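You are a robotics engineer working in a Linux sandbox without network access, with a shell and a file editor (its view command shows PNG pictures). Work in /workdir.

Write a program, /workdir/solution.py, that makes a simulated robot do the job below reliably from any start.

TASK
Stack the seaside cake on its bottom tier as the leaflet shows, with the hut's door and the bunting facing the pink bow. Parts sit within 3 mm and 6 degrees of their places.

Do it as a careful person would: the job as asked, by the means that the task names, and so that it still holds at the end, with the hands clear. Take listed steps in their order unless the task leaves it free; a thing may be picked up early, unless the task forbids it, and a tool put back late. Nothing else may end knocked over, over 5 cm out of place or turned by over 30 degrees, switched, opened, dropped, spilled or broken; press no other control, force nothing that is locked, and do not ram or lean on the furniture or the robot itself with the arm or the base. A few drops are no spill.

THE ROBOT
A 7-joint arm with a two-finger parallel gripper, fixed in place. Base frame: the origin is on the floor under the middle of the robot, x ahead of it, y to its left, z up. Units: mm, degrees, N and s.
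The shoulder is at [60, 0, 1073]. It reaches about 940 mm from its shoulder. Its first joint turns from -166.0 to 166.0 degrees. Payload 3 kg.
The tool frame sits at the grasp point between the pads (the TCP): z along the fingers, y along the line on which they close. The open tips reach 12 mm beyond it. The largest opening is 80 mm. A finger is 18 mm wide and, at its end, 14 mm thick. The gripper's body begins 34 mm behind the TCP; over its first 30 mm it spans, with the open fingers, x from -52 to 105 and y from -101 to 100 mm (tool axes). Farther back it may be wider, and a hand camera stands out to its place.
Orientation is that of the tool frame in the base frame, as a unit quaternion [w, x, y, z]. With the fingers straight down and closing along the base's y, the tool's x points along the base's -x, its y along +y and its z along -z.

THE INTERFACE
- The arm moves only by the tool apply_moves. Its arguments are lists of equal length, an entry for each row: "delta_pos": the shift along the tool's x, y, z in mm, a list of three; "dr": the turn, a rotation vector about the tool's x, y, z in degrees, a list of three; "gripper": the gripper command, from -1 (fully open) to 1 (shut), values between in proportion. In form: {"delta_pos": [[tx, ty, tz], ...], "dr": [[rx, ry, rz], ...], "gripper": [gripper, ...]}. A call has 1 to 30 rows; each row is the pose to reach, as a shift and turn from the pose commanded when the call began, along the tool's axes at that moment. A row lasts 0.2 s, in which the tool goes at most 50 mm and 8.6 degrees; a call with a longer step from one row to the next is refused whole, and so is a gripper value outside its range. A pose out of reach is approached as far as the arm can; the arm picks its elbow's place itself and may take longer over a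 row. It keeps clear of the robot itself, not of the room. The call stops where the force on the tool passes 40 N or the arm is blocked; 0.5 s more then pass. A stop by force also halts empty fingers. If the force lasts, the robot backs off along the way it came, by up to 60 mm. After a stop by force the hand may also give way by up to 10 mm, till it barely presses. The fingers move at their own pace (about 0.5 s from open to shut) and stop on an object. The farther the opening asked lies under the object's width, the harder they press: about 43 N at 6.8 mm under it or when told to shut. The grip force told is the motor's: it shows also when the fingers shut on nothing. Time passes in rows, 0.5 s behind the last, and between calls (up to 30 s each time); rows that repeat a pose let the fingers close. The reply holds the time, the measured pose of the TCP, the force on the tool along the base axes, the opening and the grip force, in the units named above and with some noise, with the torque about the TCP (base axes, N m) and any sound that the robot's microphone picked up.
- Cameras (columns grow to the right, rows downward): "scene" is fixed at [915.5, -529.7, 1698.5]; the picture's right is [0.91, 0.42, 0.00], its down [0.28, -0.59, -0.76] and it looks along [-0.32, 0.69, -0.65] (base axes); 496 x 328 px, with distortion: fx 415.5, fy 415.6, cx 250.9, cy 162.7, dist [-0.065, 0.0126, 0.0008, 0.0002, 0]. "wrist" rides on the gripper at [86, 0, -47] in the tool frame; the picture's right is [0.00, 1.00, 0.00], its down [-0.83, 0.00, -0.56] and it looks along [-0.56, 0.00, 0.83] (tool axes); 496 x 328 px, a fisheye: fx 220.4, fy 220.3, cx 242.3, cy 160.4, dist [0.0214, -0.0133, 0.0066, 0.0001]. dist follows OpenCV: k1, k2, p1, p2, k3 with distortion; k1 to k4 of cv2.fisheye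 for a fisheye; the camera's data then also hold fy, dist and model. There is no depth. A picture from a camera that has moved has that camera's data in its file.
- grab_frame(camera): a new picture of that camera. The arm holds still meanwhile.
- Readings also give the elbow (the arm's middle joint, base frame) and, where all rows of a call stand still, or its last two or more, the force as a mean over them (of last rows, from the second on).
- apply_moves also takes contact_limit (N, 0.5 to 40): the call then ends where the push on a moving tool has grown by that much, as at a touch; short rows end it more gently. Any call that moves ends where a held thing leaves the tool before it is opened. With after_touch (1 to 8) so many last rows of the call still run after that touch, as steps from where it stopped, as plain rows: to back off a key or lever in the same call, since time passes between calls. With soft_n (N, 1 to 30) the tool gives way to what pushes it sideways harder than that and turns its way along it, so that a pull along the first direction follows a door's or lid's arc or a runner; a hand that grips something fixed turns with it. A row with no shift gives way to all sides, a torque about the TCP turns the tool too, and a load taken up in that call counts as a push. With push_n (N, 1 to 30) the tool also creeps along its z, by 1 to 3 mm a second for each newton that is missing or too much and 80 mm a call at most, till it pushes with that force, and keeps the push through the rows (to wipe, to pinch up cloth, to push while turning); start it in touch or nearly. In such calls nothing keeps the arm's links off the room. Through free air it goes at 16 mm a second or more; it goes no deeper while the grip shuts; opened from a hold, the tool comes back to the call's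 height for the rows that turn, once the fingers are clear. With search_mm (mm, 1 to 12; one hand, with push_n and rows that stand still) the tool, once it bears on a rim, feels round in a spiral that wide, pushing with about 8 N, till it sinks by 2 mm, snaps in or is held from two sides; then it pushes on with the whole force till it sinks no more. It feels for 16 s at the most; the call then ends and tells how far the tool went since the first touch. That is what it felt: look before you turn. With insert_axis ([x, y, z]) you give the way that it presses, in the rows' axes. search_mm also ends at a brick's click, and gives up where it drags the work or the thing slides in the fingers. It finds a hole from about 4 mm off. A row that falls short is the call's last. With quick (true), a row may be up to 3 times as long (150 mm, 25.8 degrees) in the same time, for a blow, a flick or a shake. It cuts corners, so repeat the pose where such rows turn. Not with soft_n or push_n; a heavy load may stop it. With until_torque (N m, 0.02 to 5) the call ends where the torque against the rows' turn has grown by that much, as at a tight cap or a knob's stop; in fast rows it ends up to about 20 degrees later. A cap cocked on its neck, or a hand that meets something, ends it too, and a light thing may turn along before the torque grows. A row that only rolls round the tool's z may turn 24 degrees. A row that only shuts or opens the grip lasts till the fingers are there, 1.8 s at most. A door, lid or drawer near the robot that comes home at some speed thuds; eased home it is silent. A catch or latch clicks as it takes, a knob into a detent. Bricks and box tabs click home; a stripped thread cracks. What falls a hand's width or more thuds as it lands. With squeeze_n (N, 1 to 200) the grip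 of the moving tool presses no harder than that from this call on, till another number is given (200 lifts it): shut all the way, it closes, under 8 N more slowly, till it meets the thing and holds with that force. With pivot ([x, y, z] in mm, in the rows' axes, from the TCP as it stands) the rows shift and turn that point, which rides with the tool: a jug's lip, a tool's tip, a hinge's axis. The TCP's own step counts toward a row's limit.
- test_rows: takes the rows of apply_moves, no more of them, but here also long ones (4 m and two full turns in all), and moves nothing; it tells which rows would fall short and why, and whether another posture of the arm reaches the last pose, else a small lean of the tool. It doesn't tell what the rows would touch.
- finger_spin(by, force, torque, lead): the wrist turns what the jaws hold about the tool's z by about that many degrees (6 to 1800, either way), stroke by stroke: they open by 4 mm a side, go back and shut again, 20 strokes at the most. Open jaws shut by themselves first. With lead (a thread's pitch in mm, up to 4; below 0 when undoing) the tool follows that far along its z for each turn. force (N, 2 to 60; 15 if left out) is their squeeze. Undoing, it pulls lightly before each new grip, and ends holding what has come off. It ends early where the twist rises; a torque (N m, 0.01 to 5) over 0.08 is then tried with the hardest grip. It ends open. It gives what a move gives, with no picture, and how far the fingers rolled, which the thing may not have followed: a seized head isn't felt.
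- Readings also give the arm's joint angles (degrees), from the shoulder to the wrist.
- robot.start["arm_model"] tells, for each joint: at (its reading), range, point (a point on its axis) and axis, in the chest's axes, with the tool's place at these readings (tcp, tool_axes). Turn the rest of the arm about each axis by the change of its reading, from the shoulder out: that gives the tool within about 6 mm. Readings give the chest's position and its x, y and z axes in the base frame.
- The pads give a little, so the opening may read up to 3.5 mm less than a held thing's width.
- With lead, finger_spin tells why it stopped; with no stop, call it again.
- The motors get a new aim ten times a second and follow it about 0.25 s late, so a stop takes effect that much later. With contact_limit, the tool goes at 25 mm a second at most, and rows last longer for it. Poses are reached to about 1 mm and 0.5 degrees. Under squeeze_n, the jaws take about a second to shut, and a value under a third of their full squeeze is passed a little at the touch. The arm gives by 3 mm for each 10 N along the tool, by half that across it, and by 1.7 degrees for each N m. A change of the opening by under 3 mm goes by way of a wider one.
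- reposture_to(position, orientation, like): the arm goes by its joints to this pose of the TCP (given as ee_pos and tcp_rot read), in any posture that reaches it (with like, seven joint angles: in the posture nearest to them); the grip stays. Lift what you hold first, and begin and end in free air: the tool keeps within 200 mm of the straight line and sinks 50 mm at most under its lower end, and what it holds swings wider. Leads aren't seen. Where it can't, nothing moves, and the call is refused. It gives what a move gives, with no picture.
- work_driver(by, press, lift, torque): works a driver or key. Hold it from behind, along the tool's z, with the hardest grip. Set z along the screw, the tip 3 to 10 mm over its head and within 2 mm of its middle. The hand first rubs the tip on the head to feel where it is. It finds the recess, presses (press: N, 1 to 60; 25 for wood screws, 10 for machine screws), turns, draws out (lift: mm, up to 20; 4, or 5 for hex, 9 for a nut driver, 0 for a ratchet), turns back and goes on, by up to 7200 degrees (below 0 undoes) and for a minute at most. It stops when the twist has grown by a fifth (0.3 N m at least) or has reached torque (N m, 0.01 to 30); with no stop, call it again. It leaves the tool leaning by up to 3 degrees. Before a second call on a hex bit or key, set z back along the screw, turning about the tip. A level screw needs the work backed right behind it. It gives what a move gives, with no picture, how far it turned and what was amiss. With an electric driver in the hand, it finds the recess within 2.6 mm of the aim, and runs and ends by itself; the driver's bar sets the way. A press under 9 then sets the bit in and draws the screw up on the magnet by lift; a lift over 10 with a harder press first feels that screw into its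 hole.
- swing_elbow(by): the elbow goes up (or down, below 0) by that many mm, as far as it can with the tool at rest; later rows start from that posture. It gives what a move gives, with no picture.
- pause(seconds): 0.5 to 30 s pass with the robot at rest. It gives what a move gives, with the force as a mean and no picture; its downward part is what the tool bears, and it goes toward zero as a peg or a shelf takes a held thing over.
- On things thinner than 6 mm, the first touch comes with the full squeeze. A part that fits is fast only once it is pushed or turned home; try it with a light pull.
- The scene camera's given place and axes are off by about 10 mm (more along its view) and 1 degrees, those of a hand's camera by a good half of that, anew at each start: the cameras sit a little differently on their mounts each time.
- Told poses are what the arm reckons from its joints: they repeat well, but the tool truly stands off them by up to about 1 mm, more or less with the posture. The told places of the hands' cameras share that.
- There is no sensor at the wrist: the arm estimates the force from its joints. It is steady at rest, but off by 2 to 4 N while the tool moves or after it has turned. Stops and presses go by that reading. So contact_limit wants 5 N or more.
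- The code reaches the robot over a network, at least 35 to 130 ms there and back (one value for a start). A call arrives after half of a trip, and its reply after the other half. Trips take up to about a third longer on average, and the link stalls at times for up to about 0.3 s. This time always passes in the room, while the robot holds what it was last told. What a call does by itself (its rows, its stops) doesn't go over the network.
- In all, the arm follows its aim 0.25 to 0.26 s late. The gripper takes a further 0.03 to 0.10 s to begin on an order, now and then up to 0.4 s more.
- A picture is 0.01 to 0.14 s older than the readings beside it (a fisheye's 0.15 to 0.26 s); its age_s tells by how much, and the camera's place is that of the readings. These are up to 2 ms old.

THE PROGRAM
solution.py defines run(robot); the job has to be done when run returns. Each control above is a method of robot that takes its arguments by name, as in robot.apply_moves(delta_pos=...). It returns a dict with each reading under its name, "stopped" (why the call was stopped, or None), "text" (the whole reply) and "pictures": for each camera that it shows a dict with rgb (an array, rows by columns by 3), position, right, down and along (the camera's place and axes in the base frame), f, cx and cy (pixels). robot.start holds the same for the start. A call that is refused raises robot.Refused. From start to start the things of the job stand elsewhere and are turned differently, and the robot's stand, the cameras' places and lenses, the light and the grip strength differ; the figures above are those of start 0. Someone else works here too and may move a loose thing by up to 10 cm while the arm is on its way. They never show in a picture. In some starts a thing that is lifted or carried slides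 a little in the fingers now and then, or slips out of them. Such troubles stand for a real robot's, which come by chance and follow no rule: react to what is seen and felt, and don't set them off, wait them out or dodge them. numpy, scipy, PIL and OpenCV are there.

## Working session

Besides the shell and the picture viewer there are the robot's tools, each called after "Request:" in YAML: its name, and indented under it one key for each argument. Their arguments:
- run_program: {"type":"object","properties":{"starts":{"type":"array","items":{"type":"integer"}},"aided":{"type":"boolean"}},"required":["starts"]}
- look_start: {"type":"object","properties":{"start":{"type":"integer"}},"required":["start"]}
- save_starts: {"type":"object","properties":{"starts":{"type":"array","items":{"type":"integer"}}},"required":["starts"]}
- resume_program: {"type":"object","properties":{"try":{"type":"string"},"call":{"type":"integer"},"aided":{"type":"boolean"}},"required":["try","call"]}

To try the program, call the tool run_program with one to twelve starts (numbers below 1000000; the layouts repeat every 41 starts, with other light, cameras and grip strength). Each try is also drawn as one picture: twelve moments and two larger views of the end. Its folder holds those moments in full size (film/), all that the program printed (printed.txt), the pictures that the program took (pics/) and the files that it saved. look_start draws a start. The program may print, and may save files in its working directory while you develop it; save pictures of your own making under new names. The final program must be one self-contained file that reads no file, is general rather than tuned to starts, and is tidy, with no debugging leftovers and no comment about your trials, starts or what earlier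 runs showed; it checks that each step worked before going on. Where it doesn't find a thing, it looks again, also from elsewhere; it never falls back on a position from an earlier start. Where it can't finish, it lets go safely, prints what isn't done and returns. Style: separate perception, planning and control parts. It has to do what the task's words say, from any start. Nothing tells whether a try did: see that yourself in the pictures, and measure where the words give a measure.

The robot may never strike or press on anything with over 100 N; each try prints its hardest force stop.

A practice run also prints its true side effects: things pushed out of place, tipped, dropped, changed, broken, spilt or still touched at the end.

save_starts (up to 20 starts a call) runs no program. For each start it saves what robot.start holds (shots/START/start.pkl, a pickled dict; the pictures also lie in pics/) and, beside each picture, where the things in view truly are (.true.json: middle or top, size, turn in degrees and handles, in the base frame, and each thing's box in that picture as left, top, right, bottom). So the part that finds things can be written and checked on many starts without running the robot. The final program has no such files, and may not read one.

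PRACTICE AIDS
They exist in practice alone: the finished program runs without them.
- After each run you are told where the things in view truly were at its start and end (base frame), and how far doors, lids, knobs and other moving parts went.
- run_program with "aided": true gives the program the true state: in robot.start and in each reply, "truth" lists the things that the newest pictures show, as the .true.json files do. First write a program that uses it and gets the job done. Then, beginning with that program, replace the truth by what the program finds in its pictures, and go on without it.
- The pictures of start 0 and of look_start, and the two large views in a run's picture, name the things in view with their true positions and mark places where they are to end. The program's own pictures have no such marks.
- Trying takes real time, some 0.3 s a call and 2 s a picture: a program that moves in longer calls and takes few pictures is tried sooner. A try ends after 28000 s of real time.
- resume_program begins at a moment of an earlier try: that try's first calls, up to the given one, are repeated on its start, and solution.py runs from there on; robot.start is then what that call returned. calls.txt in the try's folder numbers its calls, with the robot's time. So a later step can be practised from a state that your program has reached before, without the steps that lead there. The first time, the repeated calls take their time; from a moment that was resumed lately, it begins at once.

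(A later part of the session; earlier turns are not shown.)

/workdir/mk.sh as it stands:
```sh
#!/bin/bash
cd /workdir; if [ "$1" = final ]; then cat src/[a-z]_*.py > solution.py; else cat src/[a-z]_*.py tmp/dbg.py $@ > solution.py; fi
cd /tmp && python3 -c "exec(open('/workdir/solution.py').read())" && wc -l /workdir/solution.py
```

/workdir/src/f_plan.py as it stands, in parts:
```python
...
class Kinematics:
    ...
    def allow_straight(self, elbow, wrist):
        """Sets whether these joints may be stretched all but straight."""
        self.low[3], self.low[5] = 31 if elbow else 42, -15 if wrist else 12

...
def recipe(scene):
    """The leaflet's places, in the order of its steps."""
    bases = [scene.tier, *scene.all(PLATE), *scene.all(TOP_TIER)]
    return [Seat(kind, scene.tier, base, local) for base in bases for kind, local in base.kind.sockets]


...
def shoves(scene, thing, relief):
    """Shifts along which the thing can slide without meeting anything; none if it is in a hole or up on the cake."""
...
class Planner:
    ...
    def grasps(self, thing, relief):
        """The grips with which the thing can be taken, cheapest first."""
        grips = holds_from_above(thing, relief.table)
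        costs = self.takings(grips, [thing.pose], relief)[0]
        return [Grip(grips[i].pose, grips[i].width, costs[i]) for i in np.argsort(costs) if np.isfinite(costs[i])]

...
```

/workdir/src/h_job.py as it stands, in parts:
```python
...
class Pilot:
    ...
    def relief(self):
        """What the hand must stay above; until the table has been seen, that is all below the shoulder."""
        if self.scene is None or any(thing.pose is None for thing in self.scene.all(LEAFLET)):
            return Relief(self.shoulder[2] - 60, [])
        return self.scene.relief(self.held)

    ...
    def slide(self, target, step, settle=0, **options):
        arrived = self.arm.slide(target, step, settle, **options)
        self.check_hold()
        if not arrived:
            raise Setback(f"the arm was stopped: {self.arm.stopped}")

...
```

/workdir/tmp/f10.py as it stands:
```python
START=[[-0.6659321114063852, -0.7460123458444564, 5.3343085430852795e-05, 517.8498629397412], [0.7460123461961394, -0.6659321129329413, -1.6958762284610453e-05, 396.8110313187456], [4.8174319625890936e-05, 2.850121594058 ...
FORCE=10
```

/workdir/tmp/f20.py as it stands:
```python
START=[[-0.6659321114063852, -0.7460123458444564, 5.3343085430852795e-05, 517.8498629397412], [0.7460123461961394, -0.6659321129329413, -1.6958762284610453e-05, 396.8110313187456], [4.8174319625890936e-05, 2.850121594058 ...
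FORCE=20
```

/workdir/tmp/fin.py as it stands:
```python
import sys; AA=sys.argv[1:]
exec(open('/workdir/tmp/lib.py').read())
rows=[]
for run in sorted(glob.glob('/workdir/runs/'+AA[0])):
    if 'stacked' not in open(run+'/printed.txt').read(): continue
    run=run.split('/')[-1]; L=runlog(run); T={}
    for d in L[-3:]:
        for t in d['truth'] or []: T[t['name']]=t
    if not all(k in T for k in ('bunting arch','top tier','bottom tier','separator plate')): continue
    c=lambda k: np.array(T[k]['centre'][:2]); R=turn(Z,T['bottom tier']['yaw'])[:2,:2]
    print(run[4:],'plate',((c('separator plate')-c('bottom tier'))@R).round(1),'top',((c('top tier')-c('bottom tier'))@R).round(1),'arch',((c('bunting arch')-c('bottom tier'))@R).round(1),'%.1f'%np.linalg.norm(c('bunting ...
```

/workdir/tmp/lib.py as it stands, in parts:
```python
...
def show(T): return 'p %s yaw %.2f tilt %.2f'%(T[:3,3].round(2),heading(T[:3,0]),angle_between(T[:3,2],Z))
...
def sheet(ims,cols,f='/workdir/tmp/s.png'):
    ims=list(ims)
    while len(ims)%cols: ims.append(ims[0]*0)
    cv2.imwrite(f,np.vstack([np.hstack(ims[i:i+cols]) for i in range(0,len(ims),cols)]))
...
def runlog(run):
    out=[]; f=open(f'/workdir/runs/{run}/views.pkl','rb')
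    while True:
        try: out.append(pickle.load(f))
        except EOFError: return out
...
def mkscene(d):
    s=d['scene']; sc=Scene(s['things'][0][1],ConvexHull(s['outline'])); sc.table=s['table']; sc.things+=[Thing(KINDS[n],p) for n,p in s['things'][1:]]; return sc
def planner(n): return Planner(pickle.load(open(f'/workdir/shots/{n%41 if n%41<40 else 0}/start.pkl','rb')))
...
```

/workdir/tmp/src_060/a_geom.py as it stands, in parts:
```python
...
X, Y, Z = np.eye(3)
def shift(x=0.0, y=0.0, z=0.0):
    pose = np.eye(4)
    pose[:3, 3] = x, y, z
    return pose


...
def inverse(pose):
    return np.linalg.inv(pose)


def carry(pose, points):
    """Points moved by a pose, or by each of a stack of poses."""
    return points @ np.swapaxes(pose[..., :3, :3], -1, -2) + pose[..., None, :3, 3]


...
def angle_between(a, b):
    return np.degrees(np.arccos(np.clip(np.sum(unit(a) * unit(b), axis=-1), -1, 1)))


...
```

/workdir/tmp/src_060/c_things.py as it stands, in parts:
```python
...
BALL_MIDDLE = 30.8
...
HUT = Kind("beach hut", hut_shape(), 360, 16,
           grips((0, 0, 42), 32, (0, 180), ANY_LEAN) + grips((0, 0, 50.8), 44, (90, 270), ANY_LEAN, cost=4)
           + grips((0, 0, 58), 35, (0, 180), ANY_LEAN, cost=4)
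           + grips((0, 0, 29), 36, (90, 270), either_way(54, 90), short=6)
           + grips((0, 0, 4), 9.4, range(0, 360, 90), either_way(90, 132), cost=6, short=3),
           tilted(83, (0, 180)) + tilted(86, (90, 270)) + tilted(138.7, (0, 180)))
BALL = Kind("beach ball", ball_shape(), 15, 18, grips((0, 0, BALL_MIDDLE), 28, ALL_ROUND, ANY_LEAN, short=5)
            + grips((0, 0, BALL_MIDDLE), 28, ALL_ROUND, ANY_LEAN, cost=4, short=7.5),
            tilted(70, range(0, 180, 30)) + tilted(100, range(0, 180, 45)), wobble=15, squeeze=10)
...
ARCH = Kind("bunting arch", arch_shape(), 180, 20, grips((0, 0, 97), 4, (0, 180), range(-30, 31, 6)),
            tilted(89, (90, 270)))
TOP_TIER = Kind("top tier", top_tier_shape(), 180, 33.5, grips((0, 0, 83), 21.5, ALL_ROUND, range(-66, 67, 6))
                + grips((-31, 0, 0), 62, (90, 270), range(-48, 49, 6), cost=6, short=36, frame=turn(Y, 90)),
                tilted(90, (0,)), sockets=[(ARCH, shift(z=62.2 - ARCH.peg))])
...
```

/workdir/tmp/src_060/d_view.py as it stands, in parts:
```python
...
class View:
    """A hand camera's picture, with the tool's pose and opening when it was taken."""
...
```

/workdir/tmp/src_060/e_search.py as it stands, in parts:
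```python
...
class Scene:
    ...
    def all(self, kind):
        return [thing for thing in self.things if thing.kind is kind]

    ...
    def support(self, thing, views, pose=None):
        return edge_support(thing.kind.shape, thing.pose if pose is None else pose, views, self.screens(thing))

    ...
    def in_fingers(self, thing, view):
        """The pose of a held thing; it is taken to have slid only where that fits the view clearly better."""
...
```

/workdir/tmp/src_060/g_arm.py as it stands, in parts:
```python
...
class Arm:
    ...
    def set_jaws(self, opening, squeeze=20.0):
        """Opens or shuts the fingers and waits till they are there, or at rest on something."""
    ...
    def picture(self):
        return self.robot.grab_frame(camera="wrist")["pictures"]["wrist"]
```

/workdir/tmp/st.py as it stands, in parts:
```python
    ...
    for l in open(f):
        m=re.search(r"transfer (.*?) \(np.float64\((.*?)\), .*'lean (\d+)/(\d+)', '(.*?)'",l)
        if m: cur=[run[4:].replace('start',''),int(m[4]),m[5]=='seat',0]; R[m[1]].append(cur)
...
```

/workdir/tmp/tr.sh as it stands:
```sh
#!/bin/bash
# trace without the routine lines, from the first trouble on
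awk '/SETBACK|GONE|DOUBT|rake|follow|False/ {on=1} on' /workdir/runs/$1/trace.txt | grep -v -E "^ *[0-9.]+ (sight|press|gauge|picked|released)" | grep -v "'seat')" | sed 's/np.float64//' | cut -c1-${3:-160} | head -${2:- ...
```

```bash
cd /workdir && grep -c stages runs/064*/trace.txt | tr '\n' ' '; echo; grep -h -E "SAG" runs/064*/trace.txt | cut -c1-200; grep -h stages runs/064_start1013/trace.txt | cut -c1-150; for n in 419 421; do echo == $n; grep -E "ball|SETBACK|follow" runs/064_start$n/trace.txt | sed 's/np.float64//' | cut -c1-190 | head -14; done; OMP_NUM_THREADS=1 python3 tmp/fin.py '064_*'
```

```text
runs/064_start1013/trace.txt:5 runs/064_start419/trace.txt:6 runs/064_start421/trace.txt:2 runs/064_start422/trace.txt:4 runs/064_start423/trace.txt:3 runs/064_start424/trace.txt:4 runs/064_start425/trace.txt:4 runs/064_start426/trace.txt:2 
 214.2 stages 3 [ -6.  -8. -18.] [  38.   58.   39.   75.    6.  102. -136.] [  65.   51.    0.   73.   30.  108. -151.]
 272.5 stages 2 [-1. -3. -7.] [  38.   16.   34.  130.  -15.   37. -157.] [  73.   13.    0.  131.    0.   36. -168.]
 303.9 stages 2 [ -5.  -7. -18.] [ 79.  32. -38. 116.  30.  41.  26.] [ 42.  25.   0. 117.   0.  37.  46.]
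 321.1 stages 2 [-2. -2. -5.] [ 62.  30. -22. 114.  17.  38.  78.] [ 41.  28.   0. 115.   0.  37.  89.]
 346.3 stages 4 [-16. -17. -44.] [  20.   39.   55.  114.  -42.   50. -142.] [  71.   23.    0.  116.    0.   41. -170.]
== 419
  11.9 locate beach ball [0, 1, 2] True p[792.4  43.  741. ] y-31.6 t0.0 0.72 ERR [ 1.4 -2.   1.4] y-1 t0 5.0s
 123.8 locate beach ball [14, 15] True p[790.4  45.9 740.8] y-30.9 t0.0 0.88 ERR [-0.6  0.9  1.3] y0 t0 3.0s
 123.8 transfer beach ball ((0.0), 28, 'lean 0/0', 'seat') 3.0s
 144.7 SETBACK the fingers didn't close on the beach ball v 16
 172.5 GONE beach ball [19, 20] ERR [43.3 11.7 13.2] y1 t70
 172.5 locate beach ball [19, 20] True p[765.5  44.7 743.7] y-38.0 t70.5 0.87 ERR [-0.3  0.9  1.2] y-6 t70 2.9s
 172.5 SETBACK the beach ball isn't where it was v 20
 197.7 locate beach ball [23, 24] True p[765.8  44.8 743.5] y-38.5 t70.9 0.88 ERR [-0.   1.   0.8] y-7 t70 1.6s
 197.7 transfer beach ball ((15.9), 28, 'lean 12/81', 'p[ 62.4 667.  744.2] y-37.3 t70.0') 10.8s
 225.4 picked beach ball v 25 w 26.4
 257.3 locate beach ball [28, 29] True p[ 63.  668.2 743.2] y-36.6 t70.1 0.86 ERR [-0.6  0.2  0.9] y-6 t70 2.7s
 257.3 transfer beach ball ((7.7), 28, 'lean 12/58', 'seat') 8.3s
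 279.2 picked beach ball v 30 w 26.7
 300.4 released beach ball v 33 [  0.6   0.6  -0.   -0.   -0.  -60.2] 0.84 ERR [-0.5  0.7  1.3] y-0 t0
== 421
  15.2 locate beach ball [0, 1, 2] True p[764.9 -21.6 740.4] y-6.5 t0.0 0.73 ERR [ 3.9 -0.6  0.8] y-4 t0 8.9s
 124.1 locate beach ball [14, 15] True p[761.6 -21.  741.2] y-2.1 t0.0 0.86 ERR [0.6 0.  1.6] y-0 t0 2.0s
 124.1 transfer beach ball ((0.0), 28, 'lean 0/0', 'seat') 1.1s
 139.3 SETBACK the fingers didn't close on the beach ball v 16
 165.8 GONE beach ball [19, 20] ERR [ 46.6 -30.8  10.6] y-7 t94
 165.8 locate beach ball [19, 20] True p[734.4  -0.6 756.4] y-118.8 t94.2 0.83 ERR [0.1 0.6 1.7] y-4 t94 2.1s
 165.8 SETBACK the beach ball isn't where it was v 20
 190.6 locate beach ball [23, 24] True p[734.6  -0.2 756.1] y-118.3 t93.5 0.88 ERR [0.1 0.8 1.8] y-3 t94 4.0s
 190.6 transfer beach ball None 0.6s
 190.6 rake beach ball ('p[749.   -8.7 766.3] y-45.0 t180.0', array([-41.,  23.,   0.])) 5.0s
 222.8 locate beach ball [25, 26] True p[702.4  22.2 770.2] y-96.9 t121.4 0.85 ERR [-0.   0.6  0.5] y7 t121 2.6s
 222.8 transfer beach ball ((13.9), 28, 'lean 0/121', 'p[178.  599.  760.5] y-103.2 t100.0') 8.4s
 245.1 picked beach ball v 27 w 26.5
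 278.2 locate beach ball [30, 31] True p[177.8 598.5 757. ] y-105.4 t94.8 0.87 ERR [0.4 0.1 2.1] y-3 t94 3.8s
start1013 plate [0. 0.] top [0.4 1.4] arch [ 0.5 -0.9] 1.0 on top 2.2 tilt 3 yaw 0.0
start419 plate [-0.6 -1.3] top [-0.9 -0.4] arch [-0.2 -2.2] 2.2 on top 2.0 tilt 3 yaw 1.0
start421 plate [-0.1  1.4] top [-0.1  1.4] arch [-0.1  1.4] 1.4 on top 0.0 tilt 0 yaw 0.0
start422 plate [0. 0.] top [0.7 0.7] arch [0.7 0.7] 1.0 on top 0.0 tilt 0 yaw 0.0
start423 plate [1.  0.1] top [0. 0.] arch [0. 0.] 0.0 on top 0.0 tilt 0 yaw -1.0
start424 plate [-0.2  1. ] top [-0.2  1. ] arch [-0.4  2. ] 2.0 on top 1.0 tilt 2 yaw 0.0
start425 plate [0. 0.] top [0.9 0.5] arch [0.7 2.7] 2.8 on top 2.2 tilt 3 yaw 0.0
start426 plate [ 0.7 -0.7] top [-0.7 -0.7] arch [-0.7 -2.1] 2.2 on top 1.4 tilt 2 yaw 0.0
```

```bash
cd /workdir && cat > tmp/q19.py <<'EOF'
exec(open('/workdir/tmp/lib.py').read())
ims=[]
for run in ('064_start419','064_start421'):
    L=runlog(run)
    for n in (15,16,17):
        d=L[n]; ims.append(d['p']['rgb'][:,:,::-1])
        print(run,n,round(d['t'],1),show(d['tool']),d['w'],[(t['centre'],t['tilt']) for t in d['truth'] if t['name']=='beach ball'],[show(p) for k,p in d['scene']['things'] if k=='beach ball'])
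    t=L[16]['t']; print([l.strip() for l in open(f'/workdir/runs/{run}/calls.txt') if t-8<float(l.split()[1])<t+14])
sheet(ims,3)
EOF
python3 tmp/q19.py; grep -c "didn't close on the beach ball" runs/0*/printed.txt | grep -v ":0"; ls -d runs/0[2-6]* | wc -l
```

```text
064_start419 15 123.8 p [786.   34.8 858. ] yaw -131.33 tilt 179.84 79.7 [([791.0, 45.0, 762.0], 0)] ['p [790.9   45.43 740.8 ] yaw -29.85 tilt 0.00']
064_start419 16 136.2 p [790.4  46.4 846.6] yaw -15.87 tilt 180.00 47.7 [([791.0, 45.0, 762.0], 0)] ['p [790.37  45.88 740.81] yaw -30.92 tilt 0.00']
064_start419 17 154.2 p [534.6 239.7 985.2] yaw -102.95 tilt 162.12 79.7 [([747.0, 34.0, 750.0], 70)] ['p [790.31  45.66 740.78] yaw -30.88 tilt 0.08']
['79 131.2 s apply_moves', '80 132.3 s reposture_to', '81 133.4 s reposture_to', '82 135.5 s apply_moves', '83 136.2 s apply_moves', '84 136.3 s grab_frame', '85 140.3 s apply_moves', '86 144.7 s apply_moves', '87 146.2 s apply_moves', '88 148.0 s apply_moves', '89 149.1 s apply_moves']
064_start421 15 124.1 p [759.9 -20.2 856.9] yaw -136.67 tilt 179.89 79.7 [([761.0, -21.0, 762.0], 0)] ['p [762.24 -20.96 741.16] yaw -0.66 tilt 0.00']
064_start421 16 131.5 p [761.7 -20.9 847.3] yaw -107.25 tilt 179.74 47.8 [([761.0, -21.0, 762.0], 0)] ['p [761.57 -20.97 741.17] yaw -2.07 tilt 0.00']
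064_start421 17 148.6 p [559.7 178.6 987.7] yaw -125.77 tilt 161.94 80.1 [([715.0, 10.0, 753.0], 94)] ['p [761.59 -20.83 741.11] yaw -2.09 tilt 0.08']
['76 124.1 s apply_moves', '77 124.2 s grab_frame', '78 128.6 s apply_moves', '79 129.6 s reposture_to', '80 130.7 s apply_moves', '81 131.5 s apply_moves', '82 131.6 s grab_frame', '83 135.6 s apply_moves', '84 139.3 s apply_moves', '85 140.7 s apply_moves', '86 142.5 s apply_moves', '87 143.7 s apply_moves']
runs/024_start151/printed.txt:1
runs/045_start361/printed.txt:1
runs/064_start419/printed.txt:1
runs/064_start421/printed.txt:1
211
```

View /workdir/tmp/s.png

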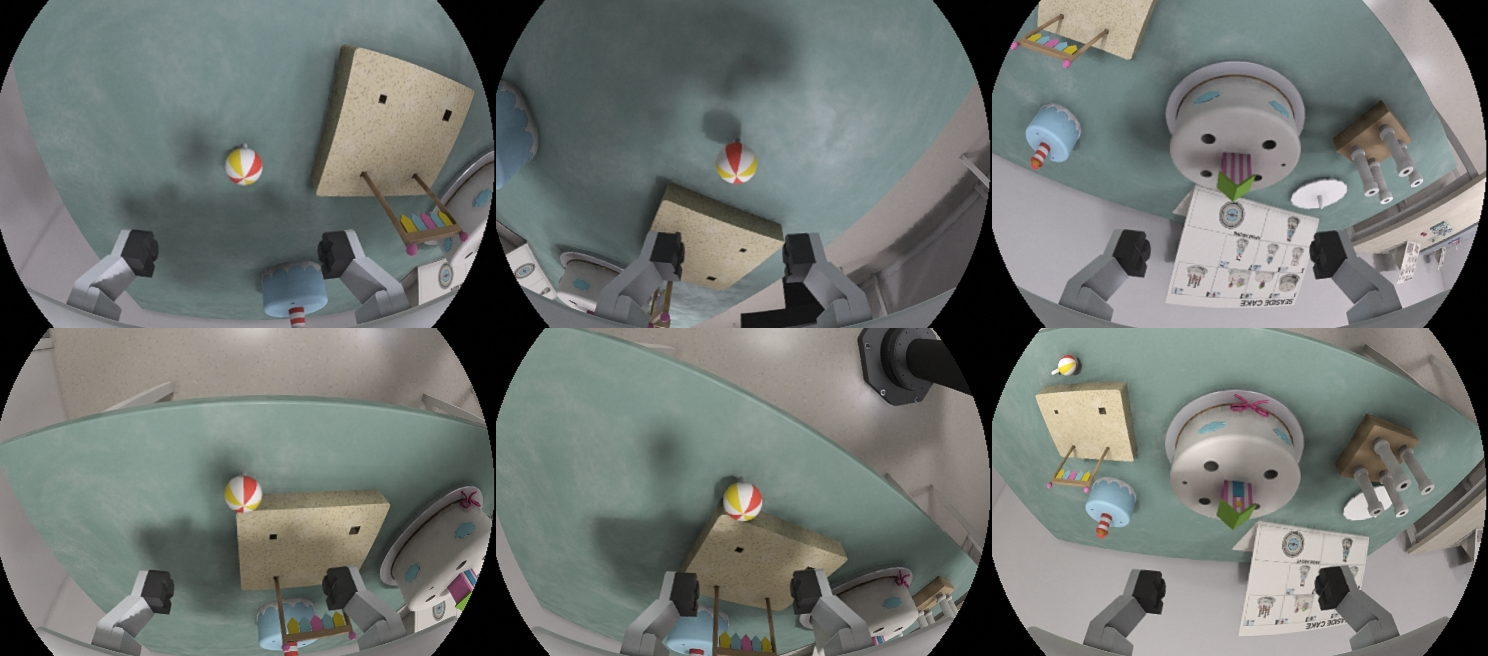

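```bash
cd /workdir && python3 tmp/mkres.py 064_start419 16 && cat > tmp/exp.py <<'EOF'
def HOOK(b):
    p, arm, sc = b.pilot, b.arm, b.scene; th = sc.all(BALL)[0]; arm.asked_opening = 48
    def look(tag):
        v = View(arm.picture(), arm.pose, arm.opening, p.optics); th.pose = v.tool @ hold[0]; T = sc.in_fingers(th, v); hold[0] = inverse(v.tool) @ T
        print(tag, 'centre', carry(hold[0], BALL_MIDDLE * Z[None])[0].round(1), 'tilt %.1f' % angle_between(hold[0][:3, 2], -Z), '%.2f' % sc.support(th, [v], T), 'w', arm.opening, 'f', arm.reading['gripper_force'], [(t['centre'], t['tilt']) for t in arm.truth if t['name'] == 'beach ball'], arm.reading['t'])
    hold = [inverse(arm.pose) @ th.pose]
    look('open')
    arm.set_jaws(0, FORCE); look('shut')
    b.build = lambda: []
EOF
echo "FORCE=10" > tmp/f10.py; echo "FORCE=20" > tmp/f20.py; ./mk.sh tmp/res.py tmp/exp.py tmp/f10.py
```

```text
84 136.3 s grab_frame
2169 /workdir/solution.py
```

Request:
resume_program:
  try: "064_start419"
  call: 85
  aided: true

```text
start 419: the program ran to its end; ended at 146 s after 4 calls; force stops 0; side effects: none; picture: runs/065_start419/film.png
truly, at the start (base frame, mm): bottom tier middle [564.0, 377.0, 780.0], turned 159.0 degrees; cake pillar middle [273.0, 453.0, 801.0], turned -45.0 degrees; cake pillar middle [318.0, 407.0, 801.0], turned -45.0 degrees; cake pillar middle [318.0, 498.0, 801.0], turned -45.0 degrees; cake pillar middle [363.0, 453.0, 801.0], turned -45.0 degrees; separator plate middle [411.0, 647.0, 763.0], turned 24.0 degrees; top tier middle [894.0, 283.0, 796.0], turned 68.0 degrees; beach hut middle [470.0, 204.0, 775.0], turned 102.0 degrees; beach ball middle [791.0, 45.0, 762.0], turned 59.0 degrees; bunting arch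 middle [694.0, 149.0, 799.0], turned -45.0 degrees
truly, at the end (base frame, mm): bottom tier middle [564.0, 377.0, 780.0], turned 159.0 degrees; cake pillar middle [273.0, 453.0, 801.0], turned -45.0 degrees; cake pillar middle [318.0, 407.0, 801.0], turned -45.0 degrees; top tier middle [894.0, 283.0, 796.0], turned 68.0 degrees; beach hut middle [564.0, 376.0, 839.0], turned 159.0 degrees; beach ball middle [747.0, 34.0, 750.0], turned 103.0 degrees; bunting arch middle [694.0, 149.0, 799.0], turned -45.0 degrees
open centre [-1.3  0.2  4.6] tilt 0.2 0.17 w 47.7 f 0.1 [([747.0, 34.0, 750.0], 70)] 140.3
shut centre [ 3.4  3.5 -3.3] tilt 11.8 0.36 w 0.0 f 0.1 [([747.0, 34.0, 750.0], 70)] 145.5
undone []
```

```bash
cd /workdir && cat > tmp/exp.py <<'EOF'
def HOOK(b):
    p, arm, sc = b.pilot, b.arm, b.scene; arm.asked_opening = 48
    def look():
        arm.picture(); print(arm.reading['t'], show(arm.pose), [(t['centre'], t['tilt']) for t in arm.truth if t['name'] == 'beach ball'])
    look()
    for k in range(7):
        arm.slide(shift(z=-10) @ arm.aim, 5, contact_limit=8); look()
    b.build = lambda: []
EOF
./mk.sh tmp/res.py tmp/exp.py
```

```text
2167 /workdir/solution.py
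```

Request:
resume_program:
  try: "064_start419"
  call: 84
  aided: true

```text
start 419: the program ran to its end; ended at 145 s after 15 calls; force stops 0; side effects: none; picture: runs/066_start419/film.png
truly, at the start (base frame, mm): bottom tier middle [564.0, 377.0, 780.0], turned 159.0 degrees; cake pillar middle [273.0, 453.0, 801.0], turned -45.0 degrees; cake pillar middle [318.0, 407.0, 801.0], turned -45.0 degrees; cake pillar middle [318.0, 498.0, 801.0], turned -45.0 degrees; cake pillar middle [363.0, 453.0, 801.0], turned -45.0 degrees; separator plate middle [411.0, 647.0, 763.0], turned 24.0 degrees; top tier middle [894.0, 283.0, 796.0], turned 68.0 degrees; beach hut middle [470.0, 204.0, 775.0], turned 102.0 degrees; beach ball middle [791.0, 45.0, 762.0], turned 59.0 degrees; bunting arch middle [694.0, 149.0, 799.0], turned -45.0 degrees
truly, at the end (base frame, mm): bottom tier middle [564.0, 377.0, 780.0], turned 159.0 degrees; cake pillar middle [273.0, 453.0, 801.0], turned -45.0 degrees; cake pillar middle [318.0, 407.0, 801.0], turned -45.0 degrees; top tier middle [894.0, 283.0, 796.0], turned 68.0 degrees; beach hut middle [564.0, 376.0, 839.0], turned 159.0 degrees; beach ball middle [747.0, 34.0, 750.0], turned 103.0 degrees; bunting arch middle [694.0, 149.0, 799.0], turned -45.0 degrees
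136.3 p[790.4  46.4 846.7] y-15.9 t180.0 [([791.0, 45.0, 762.0], 0)]
137.5 p[790.6  46.3 836.5] y-15.9 t180.0 [([791.0, 45.0, 762.0], 0)]
138.7 p[790.7  46.5 827. ] y-15.9 t180.0 [([747.0, 34.0, 750.0], 70)]
139.9 p[790.7  46.1 816. ] y-15.9 t179.9 [([747.0, 34.0, 750.0], 70)]
141.1 p[790.4  46.  806.4] y-15.9 t179.9 [([747.0, 34.0, 750.0], 70)]
142.3 p[790.3  46.4 796.7] y-15.9 t180.0 [([747.0, 34.0, 750.0], 70)]
143.5 p[790.3  46.1 786.9] y-15.9 t180.0 [([747.0, 34.0, 750.0], 70)]
144.7 p[790.3  46.2 776.2] y-15.9 t180.0 [([747.0, 34.0, 750.0], 70)]
undone []
```

```bash
cd /workdir && ./mk.sh && cp -r src tmp/src_066
```

```text
2140 /workdir/solution.py
```

Request:
run_program:
  starts: [428,429,430,431,432,433,434,435,436,437,438,439]
  aided: true

```text
start 428: the program ran to its end; ended at 889 s after 544 calls; force stops 0; side effects: none; picture: runs/067_start428/film.png
truly, at the start (base frame, mm): bottom tier middle [618.0, 359.0, 780.0], turned 148.0 degrees; cake pillar middle [308.0, 488.0, 801.0], turned -45.0 degrees; cake pillar middle [353.0, 443.0, 801.0], turned -45.0 degrees; cake pillar middle [353.0, 533.0, 801.0], turned -45.0 degrees; cake pillar middle [399.0, 488.0, 801.0], turned -45.0 degrees; separator plate middle [369.0, 684.0, 763.0], turned 119.0 degrees; top tier middle [860.0, 290.0, 796.0], turned 142.0 degrees; beach hut middle [493.0, 223.0, 775.0], turned 178.0 degrees; beach ball middle [778.0, 205.0, 762.0], turned 29.0 degrees; bunting arch middle [729.0, 185.0, 799.0], turned -45.0 degrees
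truly, at the end (base frame, mm): bottom tier middle [619.0, 359.0, 780.0], turned 147.0 degrees; cake pillar middle [608.0, 412.0, 839.0], turned -151.0 degrees; cake pillar middle [566.0, 348.0, 839.0], turned 147.0 degrees; cake pillar middle [630.0, 307.0, 839.0], turned -161.0 degrees; separator plate middle [619.0, 359.0, 911.0], turned -123.0 degrees; top tier middle [620.0, 360.0, 957.0], turned -32.0 degrees; beach hut middle [619.0, 359.0, 839.0], turned 147.0 degrees; beach ball middle [561.0, 397.0, 824.0], turned -48.0 degrees; bunting arch middle [619.0, 359.0, 998.0], turned 148.0 degrees
Setback: the fingers didn't close on the beach ball.
Setback: the beach ball isn't where it was.
Setback: the bunting arch doesn't sit in its place.
The cake is stacked.

start 429: the program ran to its end; ended at 633 s after 397 calls; force stops 0; side effects: none; picture: runs/067_start429/film.png
truly, at the start (base frame, mm): bottom tier middle [409.0, 244.0, 780.0], turned -119.0 degrees; cake pillar middle [237.0, 417.0, 801.0], turned -45.0 degrees; cake pillar middle [283.0, 372.0, 801.0], turned -45.0 degrees; cake pillar middle [283.0, 463.0, 801.0], turned -45.0 degrees; cake pillar middle [328.0, 417.0, 801.0], turned -45.0 degrees; separator plate middle [385.0, 547.0, 763.0], turned -39.0 degrees; top tier middle [834.0, 236.0, 796.0], turned -116.0 degrees; beach hut middle [617.0, 353.0, 775.0], turned 28.0 degrees; beach ball middle [580.0, 6.0, 762.0], turned -73.0 degrees; bunting arch middle [658.0, 114.0, 799.0], turned -45.0 degrees
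truly, at the end (base frame, mm): bottom tier middle [409.0, 244.0, 780.0], turned -119.0 degrees; cake pillar middle [395.0, 295.0, 839.0], turned -103.0 degrees; cake pillar middle [358.0, 229.0, 839.0], turned -106.0 degrees; cake pillar middle [424.0, 192.0, 839.0], turned 149.0 degrees; separator plate middle [410.0, 244.0, 911.0], turned -119.0 degrees; top tier middle [410.0, 245.0, 957.0], turned 60.0 degrees; beach ball middle [376.0, 183.0, 824.0], turned 179.0 degrees; bunting arch middle [411.0, 244.0, 998.0], turned -120.0 degrees
The cake is stacked.

start 430: the program ran to its end; ended at 634 s after 424 calls; force stops 0; side effects: none; picture: runs/067_start430/film.png
truly, at the start (base frame, mm): bottom tier middle [236.0, 600.0, 780.0], turned -46.0 degrees; cake pillar middle [-27.0, 513.0, 801.0], turned 0.0 degrees; cake pillar middle [37.0, 513.0, 801.0], turned 0.0 degrees; cake pillar middle [-27.0, 577.0, 801.0], turned 0.0 degrees; cake pillar middle [37.0, 577.0, 801.0], turned 0.0 degrees; separator plate middle [-127.0, 721.0, 763.0], turned -27.0 degrees; top tier middle [493.0, 739.0, 796.0], turned -21.0 degrees; beach hut middle [618.0, 601.0, 775.0], turned -79.0 degrees; beach ball middle [441.0, 526.0, 768.0], turned -1.0 degrees; bunting arch middle [485.0, 596.0, 799.0], turned 0.0 degrees
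truly, at the end (base frame, mm): bottom tier middle [236.0, 599.0, 780.0], turned -47.0 degrees; cake pillar middle [290.0, 598.0, 839.0], turned -45.0 degrees; cake pillar middle [234.0, 545.0, 839.0], turned -47.0 degrees; cake pillar middle [182.0, 601.0, 839.0], turned -46.0 degrees; separator plate middle [236.0, 600.0, 911.0], turned -47.0 degrees; top tier middle [236.0, 600.0, 957.0], turned -47.0 degrees; beach hut middle [236.0, 599.0, 839.0], turned -47.0 degrees; beach ball middle [284.0, 549.0, 824.0], turned 88.0 degrees; bunting arch middle [236.0, 599.0, 998.0], turned -47.0 degrees
Setback: the beach ball slipped out of the fingers.
The cake is stacked.

start 431: the program ran to its end; ended at 602 s after 389 calls; force stops 0; side effects: none; picture: runs/067_start431/film.png
truly, at the start (base frame, mm): bottom tier middle [470.0, 373.0, 780.0], turned 158.0 degrees; cake pillar middle [202.0, 453.0, 801.0], turned -45.0 degrees; cake pillar middle [247.0, 407.0, 801.0], turned -45.0 degrees; cake pillar middle [247.0, 498.0, 801.0], turned -45.0 degrees; cake pillar middle [293.0, 453.0, 801.0], turned -45.0 degrees; separator plate middle [343.0, 598.0, 763.0], turned 140.0 degrees; top tier middle [774.0, 115.0, 796.0], turned 135.0 degrees; beach hut middle [650.0, 241.0, 775.0], turned 179.0 degrees; beach ball middle [731.0, -19.0, 750.0], turned 31.0 degrees; bunting arch middle [623.0, 150.0, 799.0], turned -45.0 degrees
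truly, at the end (base frame, mm): bottom tier middle [471.0, 373.0, 780.0], turned 157.0 degrees; cake pillar middle [450.0, 422.0, 839.0], turned -111.0 degrees; cake pillar middle [421.0, 352.0, 839.0], turned 157.0 degrees; cake pillar middle [491.0, 323.0, 839.0], turned 157.0 degrees; separator plate middle [471.0, 373.0, 911.0], turned 67.0 degrees; top tier middle [470.0, 373.0, 957.0], turned -22.0 degrees; beach hut middle [471.0, 373.0, 839.0], turned 157.0 degrees; beach ball middle [407.0, 399.0, 824.0], turned 173.0 degrees; bunting arch middle [470.0, 372.0, 998.0], turned 158.0 degrees
The cake is stacked.

start 432: the program ran to its end; ended at 626 s after 393 calls; force stops 0; side effects: none; picture: runs/067_start432/film.png
truly, at the start (base frame, mm): bottom tier middle [543.0, 309.0, 780.0], turned 154.0 degrees; cake pillar middle [237.0, 417.0, 801.0], turned -45.0 degrees; cake pillar middle [283.0, 372.0, 801.0], turned -45.0 degrees; cake pillar middle [283.0, 463.0, 801.0], turned -45.0 degrees; cake pillar middle [328.0, 417.0, 801.0], turned -45.0 degrees; separator plate middle [385.0, 543.0, 763.0], turned -39.0 degrees; top tier middle [791.0, 149.0, 796.0], turned 173.0 degrees; beach hut middle [621.0, -48.0, 775.0], turned 160.0 degrees; beach ball middle [782.0, 2.0, 762.0], turned -125.0 degrees; bunting arch middle [658.0, 114.0, 799.0], turned -45.0 degrees
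truly, at the end (base frame, mm): bottom tier middle [542.0, 309.0, 780.0], turned 154.0 degrees; cake pillar middle [593.0, 326.0, 839.0], turned -147.0 degrees; cake pillar middle [491.0, 291.0, 839.0], turned 153.0 degrees; cake pillar middle [559.0, 258.0, 839.0], turned 170.0 degrees; separator plate middle [542.0, 309.0, 911.0], turned -116.0 degrees; top tier middle [542.0, 309.0, 957.0], turned -26.0 degrees; beach hut middle [542.0, 308.0, 839.0], turned 154.0 degrees; beach ball middle [480.0, 339.0, 824.0], turned -115.0 degrees; bunting arch middle [543.0, 311.0, 997.0], turned 154.0 degrees
The cake is stacked.

start 433: the program ran to its end; ended at 810 s after 515 calls; force stops 0; side effects: none; picture: runs/067_start433/film.png
truly, at the start (base frame, mm): bottom tier middle [220.0, 600.0, 780.0], turned 90.0 degrees; cake pillar middle [-27.0, 513.0, 801.0], turned 0.0 degrees; cake pillar middle [37.0, 513.0, 801.0], turned 0.0 degrees; cake pillar middle [-27.0, 577.0, 801.0], turned 0.0 degrees; cake pillar middle [37.0, 577.0, 801.0], turned 0.0 degrees; separator plate middle [-70.0, 701.0, 763.0], turned -69.0 degrees; top tier middle [448.0, 799.0, 796.0], turned 110.0 degrees; beach hut middle [405.0, 451.0, 775.0], turned 17.0 degrees; beach ball middle [256.0, 757.0, 762.0], turned -64.0 degrees; bunting arch middle [485.0, 596.0, 799.0], turned 0.0 degrees
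truly, at the end (base frame, mm): bottom tier middle [220.0, 600.0, 780.0], turned 90.0 degrees; cake pillar middle [258.0, 638.0, 839.0], turned 113.0 degrees; cake pillar middle [182.0, 562.0, 839.0], turned 118.0 degrees; cake pillar middle [258.0, 562.0, 839.0], turned 89.0 degrees; separator plate middle [220.0, 600.0, 911.0], turned 0.0 degrees; top tier middle [220.0, 599.0, 957.0], turned -90.0 degrees; beach hut middle [220.0, 601.0, 839.0], turned 90.0 degrees; bunting arch middle [221.0, 599.0, 998.0], turned 90.0 degrees
Setback: the beach hut isn't where it was.
Setback: the beach hut slipped out of the fingers.
The cake is stacked.

start 434: the program ran to its end; ended at 615 s after 398 calls; force stops 0; side effects: none; picture: runs/067_start434/film.png
truly, at the start (base frame, mm): bottom tier middle [506.0, 368.0, 780.0], turned -129.0 degrees; cake pillar middle [237.0, 417.0, 801.0], turned -45.0 degrees; cake pillar middle [283.0, 372.0, 801.0], turned -45.0 degrees; cake pillar middle [283.0, 463.0, 801.0], turned -45.0 degrees; cake pillar middle [328.0, 417.0, 801.0], turned -45.0 degrees; separator plate middle [334.0, 594.0, 763.0], turned 56.0 degrees; top tier middle [732.0, 259.0, 796.0], turned 4.0 degrees; beach hut middle [346.0, 224.0, 775.0], turned -63.0 degrees; beach ball middle [788.0, 79.0, 762.0], turned -177.0 degrees; bunting arch middle [658.0, 114.0, 799.0], turned -45.0 degrees
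truly, at the end (base frame, mm): bottom tier middle [506.0, 367.0, 780.0], turned -129.0 degrees; cake pillar middle [500.0, 421.0, 839.0], turned -122.0 degrees; cake pillar middle [452.0, 361.0, 839.0], turned -129.0 degrees; cake pillar middle [511.0, 314.0, 839.0], turned -121.0 degrees; separator plate middle [506.0, 368.0, 911.0], turned 51.0 degrees; top tier middle [506.0, 367.0, 957.0], turned -129.0 degrees; beach hut middle [506.0, 367.0, 839.0], turned -129.0 degrees; beach ball middle [463.0, 314.0, 824.0], turned 96.0 degrees; bunting arch middle [507.0, 366.0, 998.0], turned -129.0 degrees
The cake is stacked.

start 435: the program ran to its end; ended at 763 s after 474 calls; force stops 0; side effects: none; picture: runs/067_start435/film.png
truly, at the start (base frame, mm): bottom tier middle [225.0, 666.0, 780.0], turned 0.0 degrees; cake pillar middle [-27.0, 563.0, 801.0], turned 0.0 degrees; cake pillar middle [37.0, 563.0, 801.0], turned 0.0 degrees; cake pillar middle [-27.0, 627.0, 801.0], turned 0.0 degrees; cake pillar middle [37.0, 627.0, 801.0], turned 0.0 degrees; separator plate middle [-4.0, 785.0, 763.0], turned 92.0 degrees; top tier middle [411.0, 752.0, 796.0], turned 166.0 degrees; beach hut middle [439.0, 477.0, 760.0], turned 106.0 degrees; beach ball middle [291.0, 515.0, 762.0], turned -50.0 degrees; bunting arch middle [485.0, 646.0, 799.0], turned 0.0 degrees
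truly, at the end (base frame, mm): bottom tier middle [227.0, 666.0, 780.0], turned 0.0 degrees; cake pillar middle [188.0, 628.0, 839.0], turned -1.0 degrees; cake pillar middle [264.0, 627.0, 839.0], turned 17.0 degrees; separator plate middle [227.0, 666.0, 911.0], turned 90.0 degrees; top tier middle [227.0, 665.0, 957.0], turned -180.0 degrees; beach hut middle [227.0, 666.0, 839.0], turned 0.0 degrees; beach ball middle [296.0, 665.0, 824.0], turned -60.0 degrees; bunting arch middle [227.0, 667.0, 998.0], turned 0.0 degrees
Setback: the beach ball isn't where it was.
The cake is stacked.

start 436: the program ran to its end; ended at 591 s after 392 calls; force stops 0; side effects: none; picture: runs/067_start436/film.png
truly, at the start (base frame, mm): bottom tier middle [596.0, 367.0, 780.0], turned -90.0 degrees; cake pillar middle [463.0, 627.0, 801.0], turned -90.0 degrees; cake pillar middle [463.0, 563.0, 801.0], turned -90.0 degrees; cake pillar middle [527.0, 627.0, 801.0], turned -90.0 degrees; cake pillar middle [527.0, 563.0, 801.0], turned -90.0 degrees; separator plate middle [677.0, 572.0, 763.0], turned 90.0 degrees; top tier middle [751.0, 116.0, 796.0], turned 43.0 degrees; beach hut middle [647.0, -5.0, 775.0], turned 22.0 degrees; beach ball middle [418.0, 273.0, 762.0], turned 68.0 degrees; bunting arch middle [546.0, 115.0, 799.0], turned -90.0 degrees
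truly, at the end (base frame, mm): bottom tier middle [596.0, 367.0, 780.0], turned -90.0 degrees; cake pillar middle [558.0, 405.0, 839.0], turned 176.0 degrees; cake pillar middle [634.0, 406.0, 839.0], turned 174.0 degrees; cake pillar middle [558.0, 329.0, 839.0], turned -174.0 degrees; cake pillar middle [634.0, 329.0, 839.0], turned -178.0 degrees; separator plate middle [596.0, 367.0, 911.0], turned 0.0 degrees; top tier middle [596.0, 367.0, 957.0], turned 90.0 degrees; beach hut middle [596.0, 367.0, 839.0], turned -90.0 degrees; beach ball middle [596.0, 298.0, 824.0], turned -45.0 degrees; bunting arch middle [595.0, 367.0, 998.0], turned -90.0 degrees
The cake is stacked.

start 437: the program ran to its end; ended at 637 s after 407 calls; force stops 0; side effects: none; picture: runs/067_start437/film.png
truly, at the start (base frame, mm): bottom tier middle [207.0, 587.0, 780.0], turned 94.0 degrees; cake pillar middle [-27.0, 413.0, 801.0], turned 0.0 degrees; cake pillar middle [37.0, 413.0, 801.0], turned 0.0 degrees; cake pillar middle [-27.0, 477.0, 801.0], turned 0.0 degrees; cake pillar middle [37.0, 477.0, 801.0], turned 0.0 degrees; separator plate middle [-40.0, 611.0, 763.0], turned 116.0 degrees; top tier middle [529.0, 648.0, 796.0], turned -176.0 degrees; beach hut middle [239.0, 388.0, 775.0], turned 5.0 degrees; beach ball middle [433.0, 576.0, 762.0], turned -168.0 degrees; bunting arch middle [485.0, 496.0, 799.0], turned 0.0 degrees
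truly, at the end (base frame, mm): bottom tier middle [207.0, 585.0, 780.0], turned 94.0 degrees; cake pillar middle [166.0, 621.0, 839.0], turned 105.0 degrees; cake pillar middle [172.0, 545.0, 839.0], turned 95.0 degrees; cake pillar middle [248.0, 551.0, 839.0], turned 101.0 degrees; separator plate middle [208.0, 586.0, 911.0], turned -86.0 degrees; top tier middle [208.0, 585.0, 957.0], turned -85.0 degrees; beach hut middle [207.0, 586.0, 839.0], turned 94.0 degrees; bunting arch middle [207.0, 585.0, 998.0], turned 95.0 degrees
Setback: the cake pillar slipped out of the fingers.
The cake is stacked.

start 438: the program ran to its end; ended at 354 s after 141 calls; force stops 0; side effects: none; picture: runs/067_start438/film.png
truly, at the start (base frame, mm): bottom tier middle [220.0, 685.0, 780.0], turned 174.0 degrees; cake pillar middle [-27.0, 513.0, 801.0], turned 0.0 degrees; cake pillar middle [37.0, 513.0, 801.0], turned 0.0 degrees; cake pillar middle [-27.0, 577.0, 801.0], turned 0.0 degrees; cake pillar middle [37.0, 577.0, 801.0], turned 0.0 degrees; separator plate middle [-4.0, 754.0, 763.0], turned 2.0 degrees; top tier middle [514.0, 754.0, 796.0], turned 158.0 degrees; beach hut middle [628.0, 658.0, 775.0], turned 26.0 degrees; beach ball middle [531.0, 452.0, 762.0], turned 0.0 degrees; bunting arch middle [485.0, 596.0, 799.0], turned 0.0 degrees
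truly, at the end (base frame, mm): bottom tier middle [220.0, 685.0, 780.0], turned 174.0 degrees; cake pillar middle [-27.0, 513.0, 801.0], turned 0.0 degrees; cake pillar middle [37.0, 513.0, 801.0], turned 0.0 degrees; cake pillar middle [-27.0, 577.0, 801.0], turned 0.0 degrees; cake pillar middle [37.0, 577.0, 801.0], turned 0.0 degrees; separator plate middle [-4.0, 754.0, 763.0], turned 2.0 degrees; top tier middle [528.0, 688.0, 796.0], turned 164.0 degrees; beach hut middle [628.0, 658.0, 775.0], turned 26.0 degrees; beach ball middle [531.0, 452.0, 762.0], turned 0.0 degrees; bunting arch middle [485.0, 596.0, 799.0], turned 0.0 degrees
Setback: the top tier isn't where it was.
Setback: there is no way to take hold of the beach hut.
Setback: there is no way to take hold of the beach hut.
Setback: there is no way to take hold of the beach hut.
Setback: there is no way to take hold of the beach hut.
Setback: there is no way to take hold of the beach hut.
Not done: beach hut, beach ball, cake pillar, cake pillar, cake pillar, cake pillar, separator plate, top tier, bunting arch.

start 439: the program ran to its end; ended at 607 s after 400 calls; force stops 0; side effects: none; picture: runs/067_start439/film.png
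truly, at the start (base frame, mm): bottom tier middle [216.0, 510.0, 780.0], turned 61.0 degrees; cake pillar middle [-27.0, 463.0, 801.0], turned 0.0 degrees; cake pillar middle [37.0, 463.0, 801.0], turned 0.0 degrees; cake pillar middle [-27.0, 527.0, 801.0], turned 0.0 degrees; cake pillar middle [37.0, 527.0, 801.0], turned 0.0 degrees; separator plate middle [-39.0, 676.0, 763.0], turned 179.0 degrees; top tier middle [382.0, 750.0, 796.0], turned 130.0 degrees; beach hut middle [423.0, 403.0, 775.0], turned 102.0 degrees; beach ball middle [518.0, 399.0, 762.0], turned -138.0 degrees; bunting arch middle [485.0, 546.0, 799.0], turned 0.0 degrees
truly, at the end (base frame, mm): bottom tier middle [215.0, 510.0, 780.0], turned 61.0 degrees; cake pillar middle [267.0, 525.0, 839.0], turned 61.0 degrees; cake pillar middle [231.0, 458.0, 839.0], turned 59.0 degrees; cake pillar middle [164.0, 494.0, 839.0], turned 61.0 degrees; separator plate middle [215.0, 510.0, 911.0], turned -28.0 degrees; top tier middle [214.0, 510.0, 957.0], turned -119.0 degrees; bunting arch middle [215.0, 509.0, 998.0], turned 61.0 degrees
The cake is stacked.
```

```bash
cd /workdir && tmp/tr.sh 067_start438 16 170; cat > tmp/q20.py <<'EOF'
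exec(open('/workdir/tmp/lib.py').read())
L=runlog('067_start438'); ims=[cv2.imread(sorted(glob.glob('/workdir/runs/067_start438/film/*.png'))[k]) for k in (0,11)]
ims=[cv2.resize(i,(496,328)) for i in ims]+[L[-4]['p']['rgb'][:,:,::-1]]; sheet(ims,3)
sc=mkscene(L[-2]); pl=planner(438); hut=sc.all(HUT)[0]; seats=recipe(sc)
for t in sc.things: print(t.kind.name,show(t.pose))
for el,wr in ((0,0),(1,1)):
    pl.kinematics.allow_straight(el,wr)
    for wo in ([],sc.all(TOP_TIER),sc.all(ARCH),sc.all(TOP_TIER)+sc.all(ARCH)):
        print(el,[t.kind.name for t in wo],len(pl.grasps(hut,sc.relief(hut,*wo))))
print(len(shoves(sc,hut,sc.relief(hut))))
EOF
OMP_NUM_THREADS=1 python3 tmp/q20.py; grep -h "transfer beach hut" runs/*_start{28,274,315,356,397,438}/trace.txt 2>/dev/null | cut -c1-120 | head -5
```

```text
  82.7 GONE top tier [9, 10] ERR [-13.9  65.8   0.4] y-6 t0
  82.7 locate top tier [9, 10] True p[528.1 688.2 740.4] y-15.7 t0.0 0.89 ERR [0.1 0.3 0.4] y0 t0 11.7s
  82.7 SETBACK the top tier isn't where it was v 10
 106.2 stages 2 [-2. -1. -6.] [ 33.  62.  21.  50. -10.  62. -48.] [ 44.  61.   0.  50.  10.  62. -55.]
 109.1 locate beach hut [13, 14] True p[628.5 657.3 740.4] y26.2 t0.0 0.86 ERR [ 0.5 -0.7  0.6] y0 t0 4.6s
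 109.1 transfer beach hut None 2.1s
 109.1 rake beach hut None 133.3s
 109.1 SETBACK there is no way to take hold of the beach hut v 14
 161.5 locate beach hut [17, 18] True p[628.7 657.3 740.4] y26.1 t0.0 0.88 ERR [ 0.7 -0.7  0.7] y0 t0 3.7s
 161.5 transfer beach hut None 0.9s
 161.5 rake beach hut None 94.6s
 161.5 SETBACK there is no way to take hold of the beach hut v 18
 214.2 locate beach hut [21, 22] True p[628.4 657.4 740.4] y26.0 t0.0 0.87 ERR [ 0.4 -0.6  0.6] y0 t0 2.2s
 214.2 transfer beach hut None 1.1s
 214.2 rake beach hut None 63.6s
 214.2 SETBACK there is no way to take hold of the beach hut v 22
bottom tier p [219.77 685.07 740.46] yaw 174.43 tilt 0.00
top tier p [528.06 688.22 740.4 ] yaw -15.69 tilt 0.04
foam block p [484.79 560.03 740.44] yaw 0.10 tilt 0.02
pillar block p [  5.56 544.95 740.43] yaw 0.07 tilt 0.01
cake pillar p [ 38.34 513.99 743.97] yaw -1.51 tilt 0.89
cake pillar p [-26.23 513.42 744.52] yaw -0.15 tilt 0.53
cake pillar p [ 38.34 577.56 743.74] yaw 1.33 tilt 0.83
cake pillar p [-26.1  577.06 744.58] yaw 1.38 tilt 0.41
separator plate p [ -3.51 753.63 740.43] yaw 159.04 tilt 0.04
leaflet p [-29.16 970.3  740.48] yaw 7.17 tilt 0.09
bunting arch p [485.05 598.96 745.2 ] yaw 0.18 tilt 2.36
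beach hut p [628.63 657.44 740.39] yaw 26.19 tilt 0.01
beach ball p [531.8  451.82 740.45] yaw 86.15 tilt 0.00
0 [] 0
0 ['top tier'] 1
0 ['bunting arch'] 0
0 ['top tier', 'bunting arch'] 12
1 [] 0
1 ['top tier'] 1
1 ['bunting arch'] 0
1 ['top tier', 'bunting arch'] 12
90
  87.5 transfer beach hut (np.float64(9.0), 35, 'lean 30/30', 'seat') 2.7s
  83.6 transfer beach hut (np.float64(10.5), 35, 'lean 30/30', 'seat') 1.1s
  84.4 transfer beach hut (np.float64(9.1), 35, 'lean 30/30', 'seat') 1.0s
 117.1 transfer beach hut (np.float64(9.1), 35, 'lean 30/30', 'seat') 1.5s
 100.8 transfer beach hut (np.float64(9.0), 35, 'lean 30/30', 'seat') 1.5s
```

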